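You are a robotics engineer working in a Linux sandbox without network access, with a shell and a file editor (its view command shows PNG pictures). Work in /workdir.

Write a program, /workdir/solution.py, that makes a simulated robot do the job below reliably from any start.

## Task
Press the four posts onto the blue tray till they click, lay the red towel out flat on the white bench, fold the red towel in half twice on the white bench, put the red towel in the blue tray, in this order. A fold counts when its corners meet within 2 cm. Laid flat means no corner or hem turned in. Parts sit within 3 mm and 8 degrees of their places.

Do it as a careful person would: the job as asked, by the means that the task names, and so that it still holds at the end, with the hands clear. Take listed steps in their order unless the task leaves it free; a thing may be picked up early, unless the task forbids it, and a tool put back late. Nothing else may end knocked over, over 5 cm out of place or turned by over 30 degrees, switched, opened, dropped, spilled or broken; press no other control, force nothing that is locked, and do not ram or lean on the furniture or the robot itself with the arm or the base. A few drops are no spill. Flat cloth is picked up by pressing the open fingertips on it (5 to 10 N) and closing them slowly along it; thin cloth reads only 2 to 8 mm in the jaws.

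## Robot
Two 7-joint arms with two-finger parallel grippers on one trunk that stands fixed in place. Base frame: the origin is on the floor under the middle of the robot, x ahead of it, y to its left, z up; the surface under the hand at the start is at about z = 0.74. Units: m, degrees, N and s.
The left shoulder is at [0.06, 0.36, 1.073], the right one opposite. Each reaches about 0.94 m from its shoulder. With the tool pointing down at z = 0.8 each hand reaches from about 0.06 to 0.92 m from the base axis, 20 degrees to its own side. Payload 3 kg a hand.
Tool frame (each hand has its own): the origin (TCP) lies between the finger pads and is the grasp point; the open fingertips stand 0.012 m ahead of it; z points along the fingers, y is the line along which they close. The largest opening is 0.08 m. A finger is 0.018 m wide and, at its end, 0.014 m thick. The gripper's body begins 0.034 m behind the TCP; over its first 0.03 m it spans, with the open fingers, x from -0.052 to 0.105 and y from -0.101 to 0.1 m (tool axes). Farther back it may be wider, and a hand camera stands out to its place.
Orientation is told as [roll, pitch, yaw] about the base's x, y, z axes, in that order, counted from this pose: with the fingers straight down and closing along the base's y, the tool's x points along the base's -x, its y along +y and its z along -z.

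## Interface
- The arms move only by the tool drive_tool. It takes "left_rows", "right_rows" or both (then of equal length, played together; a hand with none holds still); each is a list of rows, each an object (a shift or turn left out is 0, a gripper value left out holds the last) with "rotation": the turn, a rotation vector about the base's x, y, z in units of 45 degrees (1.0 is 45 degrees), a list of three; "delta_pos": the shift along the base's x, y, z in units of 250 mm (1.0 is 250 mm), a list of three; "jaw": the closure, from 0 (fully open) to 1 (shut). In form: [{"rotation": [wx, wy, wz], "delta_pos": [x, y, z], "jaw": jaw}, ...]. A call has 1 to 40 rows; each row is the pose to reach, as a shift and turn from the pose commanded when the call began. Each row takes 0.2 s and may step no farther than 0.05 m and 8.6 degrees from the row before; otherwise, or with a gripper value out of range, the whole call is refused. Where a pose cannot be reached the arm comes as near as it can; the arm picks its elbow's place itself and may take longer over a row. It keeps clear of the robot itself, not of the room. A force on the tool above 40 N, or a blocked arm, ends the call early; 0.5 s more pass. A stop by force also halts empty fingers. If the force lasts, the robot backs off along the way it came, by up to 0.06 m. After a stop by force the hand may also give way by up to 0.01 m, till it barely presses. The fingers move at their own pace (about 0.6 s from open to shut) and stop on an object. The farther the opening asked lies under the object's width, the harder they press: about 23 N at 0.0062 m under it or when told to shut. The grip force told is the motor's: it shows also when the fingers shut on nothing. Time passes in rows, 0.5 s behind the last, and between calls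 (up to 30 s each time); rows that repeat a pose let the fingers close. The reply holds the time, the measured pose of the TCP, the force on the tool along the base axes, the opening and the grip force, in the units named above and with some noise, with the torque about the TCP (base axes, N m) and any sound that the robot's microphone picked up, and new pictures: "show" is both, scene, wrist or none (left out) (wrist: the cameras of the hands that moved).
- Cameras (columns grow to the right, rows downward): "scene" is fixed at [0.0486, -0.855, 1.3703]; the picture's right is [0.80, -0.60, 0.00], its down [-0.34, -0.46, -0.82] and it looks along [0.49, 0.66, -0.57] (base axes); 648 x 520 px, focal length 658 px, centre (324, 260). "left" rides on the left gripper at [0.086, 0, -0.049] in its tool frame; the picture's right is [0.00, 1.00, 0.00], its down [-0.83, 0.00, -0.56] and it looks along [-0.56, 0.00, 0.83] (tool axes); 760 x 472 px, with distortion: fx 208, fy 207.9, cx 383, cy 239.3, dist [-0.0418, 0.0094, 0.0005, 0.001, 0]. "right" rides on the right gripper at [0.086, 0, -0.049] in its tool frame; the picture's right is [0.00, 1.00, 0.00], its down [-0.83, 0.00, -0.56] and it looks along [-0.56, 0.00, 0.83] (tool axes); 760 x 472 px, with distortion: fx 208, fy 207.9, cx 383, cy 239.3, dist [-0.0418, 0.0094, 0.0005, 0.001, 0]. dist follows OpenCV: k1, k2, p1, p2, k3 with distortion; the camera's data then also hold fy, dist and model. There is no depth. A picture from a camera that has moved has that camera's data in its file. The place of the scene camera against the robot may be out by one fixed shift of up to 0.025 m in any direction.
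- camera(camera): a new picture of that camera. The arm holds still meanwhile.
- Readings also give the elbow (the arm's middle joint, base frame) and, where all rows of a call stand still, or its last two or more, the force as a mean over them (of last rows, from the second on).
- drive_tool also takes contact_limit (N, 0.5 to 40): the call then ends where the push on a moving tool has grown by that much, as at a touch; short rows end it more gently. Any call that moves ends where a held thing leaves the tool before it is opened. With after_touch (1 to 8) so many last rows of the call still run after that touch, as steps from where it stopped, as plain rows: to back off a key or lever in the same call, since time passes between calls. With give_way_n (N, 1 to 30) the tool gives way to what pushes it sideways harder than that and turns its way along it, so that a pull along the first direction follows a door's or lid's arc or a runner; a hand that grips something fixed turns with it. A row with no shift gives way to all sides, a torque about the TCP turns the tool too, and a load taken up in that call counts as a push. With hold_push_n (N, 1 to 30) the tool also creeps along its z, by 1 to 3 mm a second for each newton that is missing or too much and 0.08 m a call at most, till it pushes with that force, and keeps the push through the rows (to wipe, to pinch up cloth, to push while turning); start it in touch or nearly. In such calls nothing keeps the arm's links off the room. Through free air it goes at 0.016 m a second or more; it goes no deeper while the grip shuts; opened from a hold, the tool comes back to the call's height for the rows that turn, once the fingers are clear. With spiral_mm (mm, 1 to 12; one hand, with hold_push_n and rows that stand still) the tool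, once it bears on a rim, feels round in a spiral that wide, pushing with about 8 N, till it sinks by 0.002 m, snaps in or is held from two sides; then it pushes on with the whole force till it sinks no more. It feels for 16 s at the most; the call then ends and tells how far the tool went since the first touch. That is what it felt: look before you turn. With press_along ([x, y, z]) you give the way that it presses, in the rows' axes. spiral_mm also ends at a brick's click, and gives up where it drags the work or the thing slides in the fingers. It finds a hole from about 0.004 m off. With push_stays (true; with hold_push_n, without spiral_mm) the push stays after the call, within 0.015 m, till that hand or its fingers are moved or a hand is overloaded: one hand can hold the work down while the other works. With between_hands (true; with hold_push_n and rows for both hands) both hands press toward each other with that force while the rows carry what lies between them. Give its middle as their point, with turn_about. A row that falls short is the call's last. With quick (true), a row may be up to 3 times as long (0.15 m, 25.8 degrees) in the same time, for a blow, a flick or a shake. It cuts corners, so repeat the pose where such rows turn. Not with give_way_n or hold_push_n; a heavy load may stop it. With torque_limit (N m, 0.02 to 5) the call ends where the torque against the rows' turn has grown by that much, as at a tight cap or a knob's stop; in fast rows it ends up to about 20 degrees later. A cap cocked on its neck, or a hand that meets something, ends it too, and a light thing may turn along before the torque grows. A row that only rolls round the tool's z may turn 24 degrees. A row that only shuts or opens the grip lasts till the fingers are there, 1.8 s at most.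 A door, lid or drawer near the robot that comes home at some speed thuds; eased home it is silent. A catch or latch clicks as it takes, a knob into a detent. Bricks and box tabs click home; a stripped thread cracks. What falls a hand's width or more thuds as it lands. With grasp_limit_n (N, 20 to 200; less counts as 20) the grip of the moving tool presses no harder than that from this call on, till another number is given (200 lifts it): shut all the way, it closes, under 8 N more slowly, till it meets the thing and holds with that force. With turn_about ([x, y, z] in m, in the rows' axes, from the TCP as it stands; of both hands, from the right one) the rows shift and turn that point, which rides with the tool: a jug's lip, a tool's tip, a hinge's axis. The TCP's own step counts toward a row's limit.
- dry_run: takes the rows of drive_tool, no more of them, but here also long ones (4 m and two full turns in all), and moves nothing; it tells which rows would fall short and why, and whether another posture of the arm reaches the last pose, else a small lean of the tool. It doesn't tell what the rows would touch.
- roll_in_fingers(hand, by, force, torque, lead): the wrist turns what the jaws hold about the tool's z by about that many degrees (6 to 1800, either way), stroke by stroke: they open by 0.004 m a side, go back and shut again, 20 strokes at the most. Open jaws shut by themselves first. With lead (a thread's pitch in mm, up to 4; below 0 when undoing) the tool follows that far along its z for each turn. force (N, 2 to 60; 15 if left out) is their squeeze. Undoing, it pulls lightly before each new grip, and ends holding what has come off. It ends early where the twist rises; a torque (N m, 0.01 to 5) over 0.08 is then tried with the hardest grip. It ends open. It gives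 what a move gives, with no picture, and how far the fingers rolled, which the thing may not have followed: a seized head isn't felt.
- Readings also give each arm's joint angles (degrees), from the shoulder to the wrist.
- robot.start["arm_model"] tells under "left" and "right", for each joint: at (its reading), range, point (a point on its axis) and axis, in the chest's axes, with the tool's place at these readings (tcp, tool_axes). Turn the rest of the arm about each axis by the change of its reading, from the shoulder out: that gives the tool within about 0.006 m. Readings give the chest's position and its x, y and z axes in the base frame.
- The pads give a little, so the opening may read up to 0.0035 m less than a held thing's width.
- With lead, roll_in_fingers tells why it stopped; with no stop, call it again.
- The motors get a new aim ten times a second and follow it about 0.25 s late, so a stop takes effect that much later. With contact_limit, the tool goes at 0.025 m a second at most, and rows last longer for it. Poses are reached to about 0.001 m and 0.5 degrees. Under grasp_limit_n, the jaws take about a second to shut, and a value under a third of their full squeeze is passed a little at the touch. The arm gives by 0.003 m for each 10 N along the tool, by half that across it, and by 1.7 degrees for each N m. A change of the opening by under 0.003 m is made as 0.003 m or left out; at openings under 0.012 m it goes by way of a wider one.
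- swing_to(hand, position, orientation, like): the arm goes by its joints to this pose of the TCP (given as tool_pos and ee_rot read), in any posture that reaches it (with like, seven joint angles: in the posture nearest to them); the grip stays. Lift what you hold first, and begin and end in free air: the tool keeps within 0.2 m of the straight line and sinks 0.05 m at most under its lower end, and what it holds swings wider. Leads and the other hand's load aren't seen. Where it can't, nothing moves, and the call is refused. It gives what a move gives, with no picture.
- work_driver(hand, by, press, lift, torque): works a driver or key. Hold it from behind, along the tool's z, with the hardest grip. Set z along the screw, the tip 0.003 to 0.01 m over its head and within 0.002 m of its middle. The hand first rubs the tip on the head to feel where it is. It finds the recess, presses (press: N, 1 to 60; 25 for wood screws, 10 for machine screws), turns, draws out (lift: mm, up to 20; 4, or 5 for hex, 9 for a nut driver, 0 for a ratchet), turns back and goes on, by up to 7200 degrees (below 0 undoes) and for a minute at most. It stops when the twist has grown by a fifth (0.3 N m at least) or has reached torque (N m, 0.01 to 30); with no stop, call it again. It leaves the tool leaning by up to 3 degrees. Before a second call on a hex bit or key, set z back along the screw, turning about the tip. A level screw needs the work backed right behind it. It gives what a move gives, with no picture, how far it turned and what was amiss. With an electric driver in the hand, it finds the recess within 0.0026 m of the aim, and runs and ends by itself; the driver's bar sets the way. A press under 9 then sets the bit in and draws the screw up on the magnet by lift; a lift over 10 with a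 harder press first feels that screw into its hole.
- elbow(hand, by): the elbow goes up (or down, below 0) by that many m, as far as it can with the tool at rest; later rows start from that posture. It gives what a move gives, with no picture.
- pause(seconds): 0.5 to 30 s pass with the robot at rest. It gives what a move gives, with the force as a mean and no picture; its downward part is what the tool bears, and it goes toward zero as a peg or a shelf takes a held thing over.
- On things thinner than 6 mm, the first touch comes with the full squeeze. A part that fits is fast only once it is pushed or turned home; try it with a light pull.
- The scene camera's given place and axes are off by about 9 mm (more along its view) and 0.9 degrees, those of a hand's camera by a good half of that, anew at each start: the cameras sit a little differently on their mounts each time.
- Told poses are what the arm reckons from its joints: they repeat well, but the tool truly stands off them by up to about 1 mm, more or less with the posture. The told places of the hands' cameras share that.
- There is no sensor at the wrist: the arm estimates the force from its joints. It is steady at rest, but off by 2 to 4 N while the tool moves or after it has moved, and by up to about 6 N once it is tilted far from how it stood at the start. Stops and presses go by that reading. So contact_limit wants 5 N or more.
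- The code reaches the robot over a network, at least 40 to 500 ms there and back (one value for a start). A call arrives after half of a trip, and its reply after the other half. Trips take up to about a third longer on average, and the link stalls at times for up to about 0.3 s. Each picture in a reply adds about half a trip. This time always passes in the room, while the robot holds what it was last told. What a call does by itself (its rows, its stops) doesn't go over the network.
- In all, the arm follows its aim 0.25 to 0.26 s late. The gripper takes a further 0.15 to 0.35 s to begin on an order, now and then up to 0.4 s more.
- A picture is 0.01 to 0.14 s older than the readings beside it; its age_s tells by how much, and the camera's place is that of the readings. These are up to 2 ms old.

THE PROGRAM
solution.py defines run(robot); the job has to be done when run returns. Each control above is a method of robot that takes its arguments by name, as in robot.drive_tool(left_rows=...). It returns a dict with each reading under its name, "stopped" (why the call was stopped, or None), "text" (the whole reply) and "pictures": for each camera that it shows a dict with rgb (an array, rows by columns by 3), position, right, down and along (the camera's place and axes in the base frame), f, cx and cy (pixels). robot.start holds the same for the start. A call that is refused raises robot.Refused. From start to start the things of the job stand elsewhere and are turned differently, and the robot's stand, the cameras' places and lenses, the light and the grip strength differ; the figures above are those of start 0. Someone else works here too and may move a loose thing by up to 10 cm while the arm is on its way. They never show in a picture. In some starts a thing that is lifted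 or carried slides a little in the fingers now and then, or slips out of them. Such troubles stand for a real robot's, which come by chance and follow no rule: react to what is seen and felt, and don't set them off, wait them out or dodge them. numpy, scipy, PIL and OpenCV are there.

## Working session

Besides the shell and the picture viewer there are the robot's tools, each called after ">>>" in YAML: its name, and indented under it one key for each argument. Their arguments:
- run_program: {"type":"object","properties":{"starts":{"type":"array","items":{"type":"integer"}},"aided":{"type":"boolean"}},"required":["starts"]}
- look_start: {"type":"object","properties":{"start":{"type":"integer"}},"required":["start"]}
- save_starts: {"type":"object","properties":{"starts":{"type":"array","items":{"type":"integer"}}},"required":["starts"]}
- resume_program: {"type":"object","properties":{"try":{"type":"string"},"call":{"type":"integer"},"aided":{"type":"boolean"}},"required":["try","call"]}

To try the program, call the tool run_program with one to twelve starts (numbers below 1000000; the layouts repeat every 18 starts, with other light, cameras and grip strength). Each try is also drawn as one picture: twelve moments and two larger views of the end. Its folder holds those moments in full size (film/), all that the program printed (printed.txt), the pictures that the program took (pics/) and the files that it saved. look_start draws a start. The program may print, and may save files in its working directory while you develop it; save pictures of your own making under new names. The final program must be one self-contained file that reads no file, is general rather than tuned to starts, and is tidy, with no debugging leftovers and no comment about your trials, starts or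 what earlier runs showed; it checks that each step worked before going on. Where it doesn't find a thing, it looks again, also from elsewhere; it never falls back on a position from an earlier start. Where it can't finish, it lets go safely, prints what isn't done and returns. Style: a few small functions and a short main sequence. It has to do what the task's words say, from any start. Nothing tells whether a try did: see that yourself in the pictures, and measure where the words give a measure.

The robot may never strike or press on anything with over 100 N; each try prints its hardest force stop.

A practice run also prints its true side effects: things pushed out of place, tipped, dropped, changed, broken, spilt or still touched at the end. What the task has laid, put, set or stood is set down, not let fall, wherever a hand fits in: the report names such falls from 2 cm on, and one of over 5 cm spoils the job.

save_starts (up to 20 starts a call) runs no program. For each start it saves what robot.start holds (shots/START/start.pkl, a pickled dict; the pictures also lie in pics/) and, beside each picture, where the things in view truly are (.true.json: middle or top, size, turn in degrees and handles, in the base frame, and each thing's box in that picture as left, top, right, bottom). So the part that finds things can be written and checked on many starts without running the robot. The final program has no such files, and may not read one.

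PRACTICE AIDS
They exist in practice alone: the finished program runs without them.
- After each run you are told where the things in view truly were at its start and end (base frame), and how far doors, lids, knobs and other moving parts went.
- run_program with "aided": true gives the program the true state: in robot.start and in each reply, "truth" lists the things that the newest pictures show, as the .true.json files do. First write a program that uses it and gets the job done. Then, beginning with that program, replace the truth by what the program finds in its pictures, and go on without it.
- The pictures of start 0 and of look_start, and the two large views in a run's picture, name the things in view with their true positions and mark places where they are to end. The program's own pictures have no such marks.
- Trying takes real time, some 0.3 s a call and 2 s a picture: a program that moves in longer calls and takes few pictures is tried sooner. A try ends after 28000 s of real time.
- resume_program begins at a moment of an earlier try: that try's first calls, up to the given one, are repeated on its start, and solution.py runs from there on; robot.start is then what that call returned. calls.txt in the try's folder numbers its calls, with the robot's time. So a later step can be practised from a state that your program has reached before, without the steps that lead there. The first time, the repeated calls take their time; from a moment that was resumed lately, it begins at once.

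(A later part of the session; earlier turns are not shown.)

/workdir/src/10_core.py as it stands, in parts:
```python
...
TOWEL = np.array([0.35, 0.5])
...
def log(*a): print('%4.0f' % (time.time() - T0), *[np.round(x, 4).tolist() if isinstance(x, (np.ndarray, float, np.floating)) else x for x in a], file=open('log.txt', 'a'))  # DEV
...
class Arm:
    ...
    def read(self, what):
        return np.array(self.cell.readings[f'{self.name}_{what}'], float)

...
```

```bash
cd /workdir; cat > dev/sm.py <<'EOF'
import sys,glob,re,ast,itertools,numpy as np
for d in sorted(glob.glob('/workdir/runs/%s_*'%sys.argv[1])):
    if len(sys.argv)>2 and d.split('start')[1] not in sys.argv[2:]: continue
    L=open(d+'/log.txt').read().split('\n'); out=[]; last=None; n=0; stage=0
    def g():
        c=last; dd=lambda i,j,k=2:int(1000*np.linalg.norm((c[i]-c[j])[:k]))
        return dd
    for l in L:
        if ' TOWEL ' in l:
            m=re.search(r'(\[\[.*\]\]) (\S+)',l); last=np.array(ast.literal_eval(m.group(1))); op=m.group(2)
            if stage==0 and 'seen' in l: out.append(op[1:])
        w=l.split()
        if 'FAULTS' in l: out.append('F%s'%w[-1])
        if 'PINCH' in l and re.search(r'0\.000\d?[,\]]|\b0\.0[,\]]|0\.0[2-7]',l): out.append('miss')
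        if 'SLID' in l: out.append('sl')
        if 'STAGE' in l:
            s=w[2]
            if s=='flat': dd=g(); out.append('\n   flat@%s %s z%s'%(w[0],[dd(0,1),dd(1,2),dd(2,3),dd(3,0)],(1000*(last[:,2]-.74)).round().astype(int).tolist())); stage=1
            elif s=='fold1': dd=g(); out.append('F1@%s %s 03:%d/%d 12:%d/%d'%(w[0],w[3],dd(0,3),dd(0,3,3),dd(1,2),dd(1,2,3))); stage=1 if w[3]=='True' else 0
            elif s in('fold2','done'): dd=g(); out.append('\n   %s@%s %s %s max3d %d'%(s,w[0],w[3],[dd(i,j) for i,j in itertools.combinations(range(4),2)],max(dd(i,j,3) for i,j in itertools.combinations(range(4),2)))); stage=0 if w[3]=='False' else 1
            else: out.append('%s@%s'%(s,w[0]))
    print(d.split('/')[-1],' '.join(out))
EOF
python3 dev/sm.py 061
```

```text
061_start18 posts@296 .22 .33 .35 .35 .35 .35 .35 .35 miss miss .28 .28 .35 .35 .35 .35 .35 .41 .56 .46 miss miss miss
061_start21 posts@387 .24 miss miss .45 .59 .97 F0 
   flat@1192 [348, 516, 334, 499] z[10, 4, 1, 2] F1@1371 True 03:11/12 12:9/9 sl 
   fold2@1595 True [10, 12, 9, 8, 19, 18] max3d 24 sl sl 
   done@1955 563.0 [12, 16, 9, 9, 22, 23] max3d 28
061_start22 posts@279 .24 miss .42 .53 .79 .97 F0 
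   flat@1183 [343, 514, 344, 506] z[4, 1, 2, 7] F1@1423 True 03:22/26 12:18/22 
   fold2@1630 True [10, 21, 26, 13, 16, 10] max3d 28 sl sl 
   done@1998 515.7 [10, 26, 30, 17, 20, 18] max3d 32
061_start24 posts@399 .2 .33 .33 .35 .56 miss .94 F2 .95 F2 .98 F1 .99 F0 
   flat@1723 [343, 497, 349, 511] z[5, 21, 9, 1] F1@1912 True 03:14/15 12:15/15 
   fold2@2127 True [6, 18, 16, 14, 10, 11] max3d 22 sl sl 
   done@2420 690.9 [7, 21, 15, 16, 8, 18] max3d 23
061_start25 posts@260 .25 .33 .5 .94 F3 .95 F2 .96 F0 
   flat@1262 [350, 516, 346, 497] z[7, 1, 5, 12] F1@1457 True 03:9/9 12:20/21 
   fold2@1654 True [23, 15, 7, 8, 24, 17] max3d 24 sl sl 
   done@1983 513.4 [22, 14, 7, 8, 24, 17] max3d 24
061_start27 
061_start28 posts@393 .2 .4 .57 .92 F2 .97 F2 miss miss miss miss .96 F2 .97 F2 miss miss miss miss .97 F2 .98 F2 miss miss miss miss .95 F4 .98 F1 miss miss miss miss .97 F1 .98 F0 
   flat@2593 [338, 511, 343, 506] z[2, 1, 1, -16] sl F1@2838 True 03:12/12 12:11/17 
   fold2@3017 True [18, 9, 7, 16, 23, 9] max3d 28 sl sl 
   done@3323 997.8 [18, 10, 4, 16, 21, 9] max3d 27
061_start29 posts@315 .22 .38 miss .57 .97 F1 .97 F1 miss .98 F0 
   flat@1321 [356, 497, 352, 508] z[1, 1, 8, 6] F1@1503 True 03:59/60 12:17/27 
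   fold2@1695 True [6, 63, 61, 67, 65, 2] max3d 67 sl sl 
   done@2010 583.6 [13, 59, 65, 70, 77, 9] max3d 77
061_start31 posts@358 .21 .41 .53 miss miss miss .93 F3 .93 F3 miss miss miss miss .92 F3 .92 F3 .92 F3 .93 F3 miss miss miss miss .93 F3 .95 F3 miss miss miss miss .96 F2 .98 F0 
   flat@2990 [344, 508, 349, 510] z[7, 8, 1, 15] miss miss miss miss miss miss miss miss F1@3758 True 03:8/8 12:1/1 
   fold2@3927 True [5, 4, 10, 3, 11, 8] max3d 13 sl sl sl sl
061_start32 posts@297 .23 .34 .54 miss miss .5 .96 F2 .97 F2 .91 F4 .92 F4 .99 F0 
   flat@2123 [339, 509, 348, 506] z[9, 12, 3, 8] F1@2327 True 03:21/21 12:32/38 
   fold2@2545 True [9, 42, 19, 47, 16, 34] max3d 47 sl miss sl 
   done@3029 816.8 [7, 42, 27, 45, 24, 32] max3d 45
061_start33 posts@312 .23 .45 .79 .97 F0 
   flat@992 [346, 477, 350, 514] z[4, 16, 7, 1] F1@1198 True 03:10/15 12:11/13 
   fold2@1395 True [14, 9, 6, 16, 12, 14] max3d 16 sl sl 
   done@1708 523.0 [10, 6, 5, 14, 10, 11] max3d 16
061_start34 posts@332 .23 .28 .29 .46 miss .88 F4 .89 F4 .71 miss miss .87 .92 F2 .94 F2 .88 .97 F0 
   flat@2476 [342, 497, 345, 507] z[9, 1, 7, 2] F1@2657 True 03:15/17 12:5/18 
   fold2@2851 True [14, 18, 2, 5, 15, 18] max3d 20 sl sl 
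   done@3068 894.7 [15, 18, 3, 3, 17, 20] max3d 20
```

```bash
cd /workdir; ls; wc -l src/*; cat build.sh; ls tries 2>/dev/null | tail -20
```

```text
build.sh
dev
pics
runs
shots
solution.py
src
start0
v
  359 src/10_core.py
    7 src/15_dev.py
  233 src/20_vision.py
  224 src/30_posts.py
   95 src/40_outline.py
  228 src/50_cloth.py
  183 src/60_towel.py
  142 src/70_fold.py
   81 src/80_tray.py
   51 src/90_main.py
 1603 total
#!/bin/bash
# usage: build.sh [main file] ; final: build.sh final
cd /workdir
if [ "$1" == final ]; then
  cat src/[1-8]*.py src/90_main.py | grep -v '# DEV$' > solution.py
else
  cat src/[1-8]*.py ${1:-src/90_main.py} > solution.py
fi
python3 -c "import ast;ast.parse(open('solution.py').read())" && wc -l solution.py
```

```bash
cd /workdir; cat src/10_core.py src/15_dev.py
```

```text
"""Fit four posts to a tray, spread a towel, fold it twice and lay it in the tray.

A pose is (x, y, z, yaw, tilt): the TCP's place, the turn about the vertical and the lean about
the line along which the fingers close. Units are m, degrees, N and s.
"""
import itertools
from collections import namedtuple

import cv2
import numpy as np
from scipy.ndimage import minimum_filter1d
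from scipy.optimize import least_squares
from scipy.spatial import cKDTree
from scipy.spatial.transform import Rotation
import pickle, time, traceback  # DEV

BENCH = 0.74
BENCH_DEPTH, BENCH_LEFT = 0.67, 1.01  # its depth, and how far it runs on to the left of the tray
TRAY_HALF = np.array([0.125, 0.165])
TRAY_FLOOR, TRAY_RIM, PIN_TOP = BENCH + 0.005, BENCH + 0.016, BENCH + 0.03
PINS = np.array([(1, 1), (1, -1), (-1, -1), (-1, 1)]) * [0.1147, 0.1547]
POST_LENGTH, POST_RADIUS = 0.055, 0.0102
LEAFLET_HALF, LEAFLET_HEIGHT, LEAFLET_SLOPE = 0.21, 0.27, 57
TOWEL = np.array([0.35, 0.5])
T0, LIMIT = time.time(), [4300]  # DEV
def log(*a): print('%4.0f' % (time.time() - T0), *[np.round(x, 4).tolist() if isinstance(x, (np.ndarray, float, np.floating)) else x for x in a], file=open('log.txt', 'a'))  # DEV
def keep(name, thing, n=[0]): n[0] += 1; pickle.dump(thing, open(f'p{n[0]:03d}_{name}.pkl', 'wb')); log('kept', n[0], name)  # DEV


class Unfinished(Exception):
    """A step of the job could not be done."""


# ---------------------------------------------------------------- geometry

def heading(yaw):
    return np.array([np.cos(np.radians(yaw)), np.sin(np.radians(yaw))])


def bearing(vector):
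    return np.degrees(np.arctan2(vector[1], vector[0]))


def unit(vector):
    return vector / max(np.linalg.norm(vector), 1e-9)


def wrap(angle):
    return (angle + 180) % 360 - 180


def spin(yaw):
    """The 2 x 2 matrix of a turn in the bench's plane."""
    return np.column_stack([heading(yaw), heading(yaw + 90)])


def tool_axes(pose, roll=0):
    pose = np.asarray(pose, float)
    angles = np.stack([np.zeros(pose.shape[:-1]) + roll, pose[..., 4], pose[..., 3]], -1)
    return Rotation.from_euler('xyz', angles, degrees=True).as_matrix() * [-1, 1, -1]


def raised(pose, height):
    return np.asarray(pose, float) + [0, 0, height, 0, 0]


def densify(ways, step, turn):
    """Cut ways (count, waypoints, 5) into equally many short steps; the first pose is left out."""
    poses = []
    for a, b in zip(ways.swapaxes(0, 1), ways.swapaxes(0, 1)[1:]):
        need = max(np.linalg.norm((b - a)[:, :3], axis=1).max() / step,
                   np.linalg.norm((b - a)[:, 3:], axis=1).max() / turn, 1)
        count = int(np.ceil(need))
        poses += [a + (b - a) * k / count for k in range(1, count + 1)]
    return np.stack(poses, 1)


# ---------------------------------------------------------------- the arms

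# Spheres (x, y, z, radius in the tool's frame) that cover the hand, its camera and the wrist.
HAND = np.array([(0, y, z, r) for y in (-.078, -.04, 0, .04, .078) for z, r in ((-.056, .023), (-.082, .031))]
                + [(-.04, 0, -.067, .017), (-.04, 0, -.088, .017), (.095, 0, -.069, .019), (.06, 0, -.085, .012),
                   (0, .05, -.13, .045), (0, -.05, -.13, .045), (0, 0, -.15, .055), (0, 0, -.2, .06), (0, 0, -.25, .06)])
CAMERA = np.array([0.086, 0, -0.049])
MAX_OPENING = 0.08
# Postures from which the search for joint angles sets out.
POSTURES = np.array([(-swivel, 25, swivel, 110, twist, 50, roll) for swivel, twist in ((0, 0), (30, -60), (-30, 60), (0, 80), (0, -80))
                     for roll in (-150, -45, 60)], float)


def gap_between(ours, theirs, radii):
    """The least gap between the spheres of two arms. The links count slimmer here, for the robot guards them itself."""
    radii = np.minimum(radii, .07)
    return (np.linalg.norm(ours[:, :, None] - theirs[:, None], axis=3) - radii[:, None] - radii).min((1, 2)) - .012


class Arm:
    """One arm: its latest readings, its kinematics and the correction of its camera's mount."""

    def __init__(self, cell, name):
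        model, chest = cell.robot.start['arm_model'][name], np.array(cell.robot.start['chest position'])
        self.cell, self.name, self.side = cell, name, 1 if name == 'left' else -1
        self.zero = np.array(model['at'])
        self.low, self.high = np.array(model['range']).T + [[7], [-7]]
        self.low[3], self.high[3], self.low[5] = 38, self.high[3] + 3, -8
        self.points, self.axes = np.array(model['point']) + chest, np.array(model['axis'])
        self.tcp, self.frame = np.array(model['tcp']) + chest, np.array(model['tool_axes']).T
        self.shoulder = self.points[0, :2]
        self.mount = np.zeros(6)
        self.yaw, self.aim = 0.0, None

    def read(self, what):
        return np.array(self.cell.readings[f'{self.name}_{what}'], float)

    @property
    def pose(self):
        _, tilt, yaw = self.read('ee_rot')
        return np.array([*self.read('tool_pos'), self.yaw + wrap(yaw - self.yaw), tilt])

    @property
    def origin(self):
        """The place and the tool axes that rows count from: those last commanded if known, else those measured."""
        if self.aim is not None and np.linalg.norm((self.aim - self.pose)[:3]) < .005:
            return self.aim[:3], tool_axes(self.aim)
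        return self.pose[:3], tool_axes(self.pose, self.read('ee_rot')[0])

    @property
    def other(self):
        return self.cell.right if self is self.cell.left else self.cell.left

    def forward(self, joints):
        """TCPs, tool axes, joint points and joint axes for many sets of joint angles."""
        turn, shift = np.tile(np.eye(3), (len(joints), 1, 1)), np.zeros((len(joints), 3))
        points, axes = [], []
        for point, axis, change in zip(self.points, self.axes, (joints - self.zero).T):
            points.append(turn @ point + shift)
            axes.append(turn @ axis)
            turn = turn @ Rotation.from_rotvec(np.outer(change, axis), degrees=True).as_matrix()
            shift = points[-1] - turn @ point
        return turn @ self.tcp + shift, turn @ self.frame, np.stack(points, 1), np.stack(axes, 1)

    def inverse(self, poses, joints, rounds=4):
        """Joint angles that reach the poses by the least change from those given; and which poses are reached."""
        wanted = tool_axes(poses)
        for left in range(rounds, -1, -1):
            tcp, frame, points, axes = self.forward(joints)
            twist = Rotation.from_matrix(wanted @ frame.swapaxes(1, 2)).as_rotvec()
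            error = np.hstack([poses[:, :3] - tcp, .25 * twist])
            if not left:
                return joints, np.linalg.norm(error, axis=1) < .002
            jacobian = np.concatenate([np.cross(axes, tcp[:, None] - points), .25 * axes], 2)
            change = jacobian @ np.linalg.solve(jacobian.swapaxes(1, 2) @ jacobian + 2e-4 * np.eye(6), error[..., None])
            change = np.degrees(change[..., 0])
            joints = np.clip(joints + change / np.maximum(1, np.abs(change).max(1)[:, None] / 25), self.low, self.high)

    def spheres(self, joints, opening):
        """Centres and radii of spheres round the fingers, the hand and the forearm."""
        fingers = [(0, side * (opening / 2 + out), z, r) for side in (-1, 1)
                   for out, z, r in ((.007, .001, .009), (.012, -.02, .012))]
        hand = np.vstack([fingers, HAND])
        tcp, frame, points, axes = self.forward(joints)
        wrist, elbow, across = points[:, 5], points[:, 3], .07 * axes[:, 5]
        links = [wrist, wrist + across, wrist - across, .7 * wrist + .3 * elbow, .35 * wrist + .65 * elbow, elbow]
        centres = np.hstack([tcp[:, None] + hand[:, :3] @ frame.swapaxes(1, 2), np.stack(links, 1)])
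        return centres, np.r_[hand[:, 3], .085, .075, .075, .1, .09, .11]

    def discomfort(self, joints, opening, margin=.001, alone=False):
        """How near postures come to things and to the joints' limits: infinite where the arm would touch."""
        centres, radii = self.spheres(joints, opening)
        gaps = self.cell.clearance(centres) - radii
        if not alone:
            others = self.other.spheres(self.other.read('joint angles')[None], MAX_OPENING)[0]
            gaps = np.where(gap_between(centres, others, radii)[:, None] > 0, gaps, 0)
        slack = np.minimum(joints - self.low, self.high - joints).min(1)
        strain = np.maximum(0, 1 - slack / 25) + np.maximum(0, np.abs(joints[:, 2]) / 40 - .5)
        strain += np.maximum(0, 1 - gaps[:, 4:14].min(1) / .03) + 2 * np.maximum(0, 1 - gaps[:, 18:].min(1) / .05)
        return np.where(gaps.min(1) > margin, strain, np.inf)

    def rate(self, ways, joints, opening=MAX_OPENING, alone=False):
        """The worst discomfort along each way, begun in its own posture; infinite where the arm can't follow."""
        costs, joints = np.zeros(len(ways)), joints.copy()
        for poses in densify(ways, .04, 12).swapaxes(0, 1):
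            alive = np.isfinite(costs)
            if alive.any():
                joints[alive], reached = self.inverse(poses[alive], joints[alive])
                here = np.where(reached, self.discomfort(joints[alive], opening, alone=alone), np.inf)
                costs[alive] = np.maximum(costs[alive], here)
        return costs

    def rate_swings(self, postures):
        """The cost of going by the joints from the present posture to each of others."""
        start, costs = self.read('joint angles'), np.zeros(len(postures))
        ends = self.forward(np.vstack([start, postures]))[0]
        for part in np.arange(.1, .95, .1):
            joints = start + part * (postures - start)
            tcp = self.forward(joints)[0]
            astray = np.linalg.norm(tcp - (1 - part) * ends[0] - part * ends[1:], axis=1) > .18
            astray |= tcp[:, 2] < np.minimum(ends[0, 2], ends[1:, 2]) - .04
            costs[astray | np.isinf(self.discomfort(joints, MAX_OPENING, margin=.02, alone=True))] = np.inf
        return costs + np.abs(postures - start).max(1) / 200

    def plan(self, ways, extra=0, swing=True, worst=4, count=4, **options):
        """Postures in which to begin some of the ways, as (cost, posture, way), the best first."""
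        ways = np.array([[way[0], *way] for way in ways], float)
        extra = np.repeat(np.zeros(len(ways)) + extra, len(POSTURES))
        ways, seeds = np.repeat(ways, len(POSTURES), 0), np.tile(POSTURES, (len(ways), 1))
        seeds[:, 0] -= self.side * bearing((ways[:, 0, :2] - self.shoulder).T)
        postures, reached = self.inverse(ways[:, 0], seeds, rounds=20)
        costs = np.where(reached, extra, np.inf)
        if reached.any():
            costs[reached] += self.rate(ways[reached], postures[reached], **options)
        good = costs - extra < worst
        costs[~good] = np.inf
        if good.any() and swing:
            costs[good] += self.rate_swings(postures[good])
        log('plan', self.name, len(ways), reached.sum(), good.sum(), np.isfinite(costs).sum(), costs.min(), 'q', postures[costs.argmin()].round())  # DEV
        return [(costs[k], postures[k], ways[k, 1:]) for k in np.argsort(costs)[:count] if np.isfinite(costs[k])]

    def swing(self, ways, **options):
        """Swing to the first pose of the handiest of several ways, and return that way; or None."""
        way = self.take_up(self.plan(ways, **options))
        if way is None and self.pose[2] < 1.04 and self.plan(ways, swing=False, **options):
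            self.park()
            way = self.take_up(self.plan(ways, **options))
        return way

    def take_up(self, plans):
        for _, posture, way in plans:
            try:
                reply = self.cell.call('swing_to', hand=self.name, position=way[0, :3].tolist(), like=posture.tolist(),
                                       orientation=[0.0, float(way[0, 4]), float(wrap(way[0, 3]))])
            except self.cell.robot.Refused as e:  # DEV
                log('REFUSED', e); continue  # DEV
            except self.cell.robot.Refused:
                continue
            self.yaw, self.aim = way[0, 3], None if reply['stopped'] else way[0]
            return None if reply['stopped'] else way
        return None

    def park(self):
        """Take the hand up and to its own side of the work."""
        home = np.array([.42, self.cell.tray[1] + (.72 if self.side > 0 else -.05), 1.05, 0, 15])
        if np.linalg.norm((self.pose - home)[:3]) < .01 or self.take_up(self.plan([[home]])) is not None:
            return
        self.move([[*self.pose[:2], max(1, self.pose[2]), self.pose[3], 15]])
        if self.take_up(self.plan([[home]]) + self.plan([[home]], swing=False)) is None:
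            raise Unfinished(f'the {self.name} hand could not be moved aside')

    def move(self, way, **options):
        return self.cell.drive({self: way}, **options)

    def set_jaws(self, openings, **options):
        rows = [{'jaw': float(1 - opening / MAX_OPENING)} for opening in openings]
        return self.cell.call('drive_tool', **{f'{self.name}_rows': rows}, **options)

    def look(self):
        picture = self.cell.call('camera', camera=self.name)['pictures'][self.name]
        keep(self.name, (picture, self.cell.readings.get('truth'), self.mount, self.pose))  # DEV
        return View(picture, self.mount)

    def look_at(self, spot, distance, yaws=(0,), tilts=(15, 0, -15, -30)):
        """A picture of a spot on the bench, from as steep above as the arm can manage; or None."""
        ways, extra = [], []
        for yaw, tilt in itertools.product(yaws, tilts):
            axes = tool_axes([0, 0, 0, yaw, tilt])
            eye = np.array([*spot, BENCH]) - distance * axes @ [-.36, 0, .93]
            ways.append([(*(eye - axes @ CAMERA), yaw, tilt)])
            extra.append((tilts[0] - tilt) / 15)
        return None if self.swing(ways, extra=extra) is None else self.look()


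class Cell:
    """The robot and what is known of the things round it."""

    def __init__(self, robot):
        self.robot, self.readings = robot, dict(robot.start)
        self.left, self.right = Arm(self, 'left'), Arm(self, 'right')
        self.tray = self.leaflet = self.heap = self.front = self.end = None
        self.loose, self.fitted = [], []

    def call(self, control, **arguments):
        if time.time() - T0 > LIMIT[0]: raise TimeoutError('real time is up')  # DEV
        reply = getattr(self.robot, control)(**arguments)
        self.readings.update(reply)
        if reply.get('stopped') or 'hold_push_n' in arguments:
            self.left.aim = self.right.aim = None
        if control != 'camera':  # DEV
            for arm in (self.left, self.right):  # DEV
                if f'{arm.name}_rows' in arguments or arguments.get('hand') == arm.name: log('  t', reply['time_s'], arm.name, arm.pose, 'F', arm.read('ft_force'), 'w', arm.read('grip_width'), arm.read('grip_force'), 'q', arm.read('joint angles').round())  # DEV
            extra = [l for l in reply['text'].split('\n') if not l.startswith(('left', 'right', 'chest', 'time_s'))]  # DEV
            if extra: log('     ', extra)  # DEV
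        return reply

    def drive(self, ways, speed=.22, opening=None, ease=0, **options):
        """Move one arm or both through their waypoints, eased over so many rows; stops early where a call is stopped."""
        arms = list(ways)
        paths = densify(np.array([[arm.pose, *ways[arm]] for arm in arms], float), speed * .2, 8)
        while True:
            turned = np.abs(paths[:, :40 - ease, 3] - [[arm.pose[3]] for arm in arms]).max(0)
            count = max(1, np.cumprod(turned < 160).sum())
            rows = {}
            for arm, path in zip(arms, paths[:, :count]):
                place, axes = arm.origin
                padded = np.vstack([*[arm.pose] * ease, path, *[path[-1]] * ease])
                path = np.mean([padded[lag:lag + count + ease] for lag in range(ease + 1)], 0)
                turns = Rotation.from_matrix(tool_axes(path) @ axes.T).as_rotvec(degrees=True) / 45
                shifts = (path[:, :3] - place) / .25
                jaw = {} if opening is None else {'jaw': float(1 - opening / MAX_OPENING)}
                rows[f'{arm.name}_rows'] = [{'delta_pos': s.tolist(), 'rotation': t.tolist(), **jaw}
                                            for s, t in zip(shifts, turns)]
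                arm.yaw, arm.aim = (arm.pose[3] + path[-1, 3]) / 2, None if arm.aim is None else path[-1]
            reply = self.call('drive_tool', **rows, **options)
            for arm in arms:
                arm.yaw = arm.pose[3]
            paths = paths[:, count:]
            if reply['stopped'] or not paths.shape[1]:
                return reply
            if any(np.linalg.norm(path[0, :3] - arm.pose[:3]) > .049 for arm, path in zip(arms, paths)):
                return {**reply, 'stopped': 'the arm fell short'}

    def pins(self):
        return self.tray[:2] + PINS @ spin(self.tray[2]).T

    def beside_tray(self, spots):
        """How far spots lie outside the tray's outline (below 0 inside)."""
        return (np.abs((spots - self.tray[:2]) @ spin(self.tray[2])) - TRAY_HALF).max(-1)

    def before_leaflet(self, spots, z):
        if self.leaflet is None:
            return np.ones(spots.shape[:-1])
        behind, aside = np.moveaxis((spots - self.leaflet[:2]) @ spin(self.leaflet[2]), -1, 0)
        up, out = heading(LEAFLET_SLOPE)
        beyond = np.maximum(np.abs(aside) - LEAFLET_HALF, z - BENCH - LEAFLET_HEIGHT)
        return np.maximum(up * (z - BENCH) - out * behind, beyond) - .004

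    def from_heap(self, spots):
        return self.heap.query(spots)[0] if self.heap else np.ones(spots.shape[:-1])

    def clearance(self, points):
        """Distance of points from the bench, the walls and the rigid things on the bench."""
        spots, z = points[..., :2], points[..., 2]
        gaps = [z - BENCH, self.before_leaflet(spots, z), np.hypot(self.from_heap(spots), np.maximum(z - BENCH - .02, 0))]
        for arm in (self.left, self.right):
            gaps.append(np.hypot(np.linalg.norm(spots - arm.shoulder, axis=-1), np.maximum(z - 1.1, 0)) - .115)
        if self.front is not None:
            gaps += [self.front + BENCH_DEPTH - spots[..., 0], self.end - spots[..., 1]]
        if self.tray is not None:
            outside = self.beside_tray(spots)
            gaps += [np.hypot(np.maximum(np.abs(outside + .002) - .002, 0), np.maximum(z - TRAY_RIM, 0)),
                     np.maximum(outside, z - TRAY_FLOOR)]
            for index, pin in enumerate(self.pins()):
                top, radius = (TRAY_RIM + .047, .011) if index in self.fitted else (PIN_TOP - .008, .009)
                gaps.append(np.hypot(np.linalg.norm(spots - pin, axis=-1), np.maximum(z - top, 0)) - radius)
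        for post in self.loose:
            along, across = np.moveaxis((spots - post[:2]) @ spin(post[2]), -1, 0)
            gaps.append(np.sqrt(np.maximum(np.abs(along) - .02, 0) ** 2 + across ** 2 + (z - BENCH - .01) ** 2) - .011)
        return np.minimum.reduce(gaps)


def towel_truth(cell, tag=''):  # DEV
    for t in cell.readings.get('truth') or []:  # DEV
        if t['name'] == 'red towel':  # DEV
            c = np.array(t['own_corners']); d = lambda i, j: round(float(np.linalg.norm((c[i] - c[j])[:2])) * 1000)  # DEV
            log('TOWEL', tag, c, t.get('lies_open'), t.get('top_z'), {f'{i}{j}': d(i, j) for i, j in itertools.combinations(range(4), 2) if d(i, j) < 100 and abs(c[i,2]-c[j,2]) < .1}); cell.mid = np.array(t['centre'][:2]); return c  # DEV
def scene(cell, tag=''):  # DEV
    p = cell.call('camera', camera='scene')['pictures']['scene']; keep('scene', (p, cell.readings.get('truth'), np.zeros(6), np.zeros(5))); return towel_truth(cell, tag)  # DEV
```

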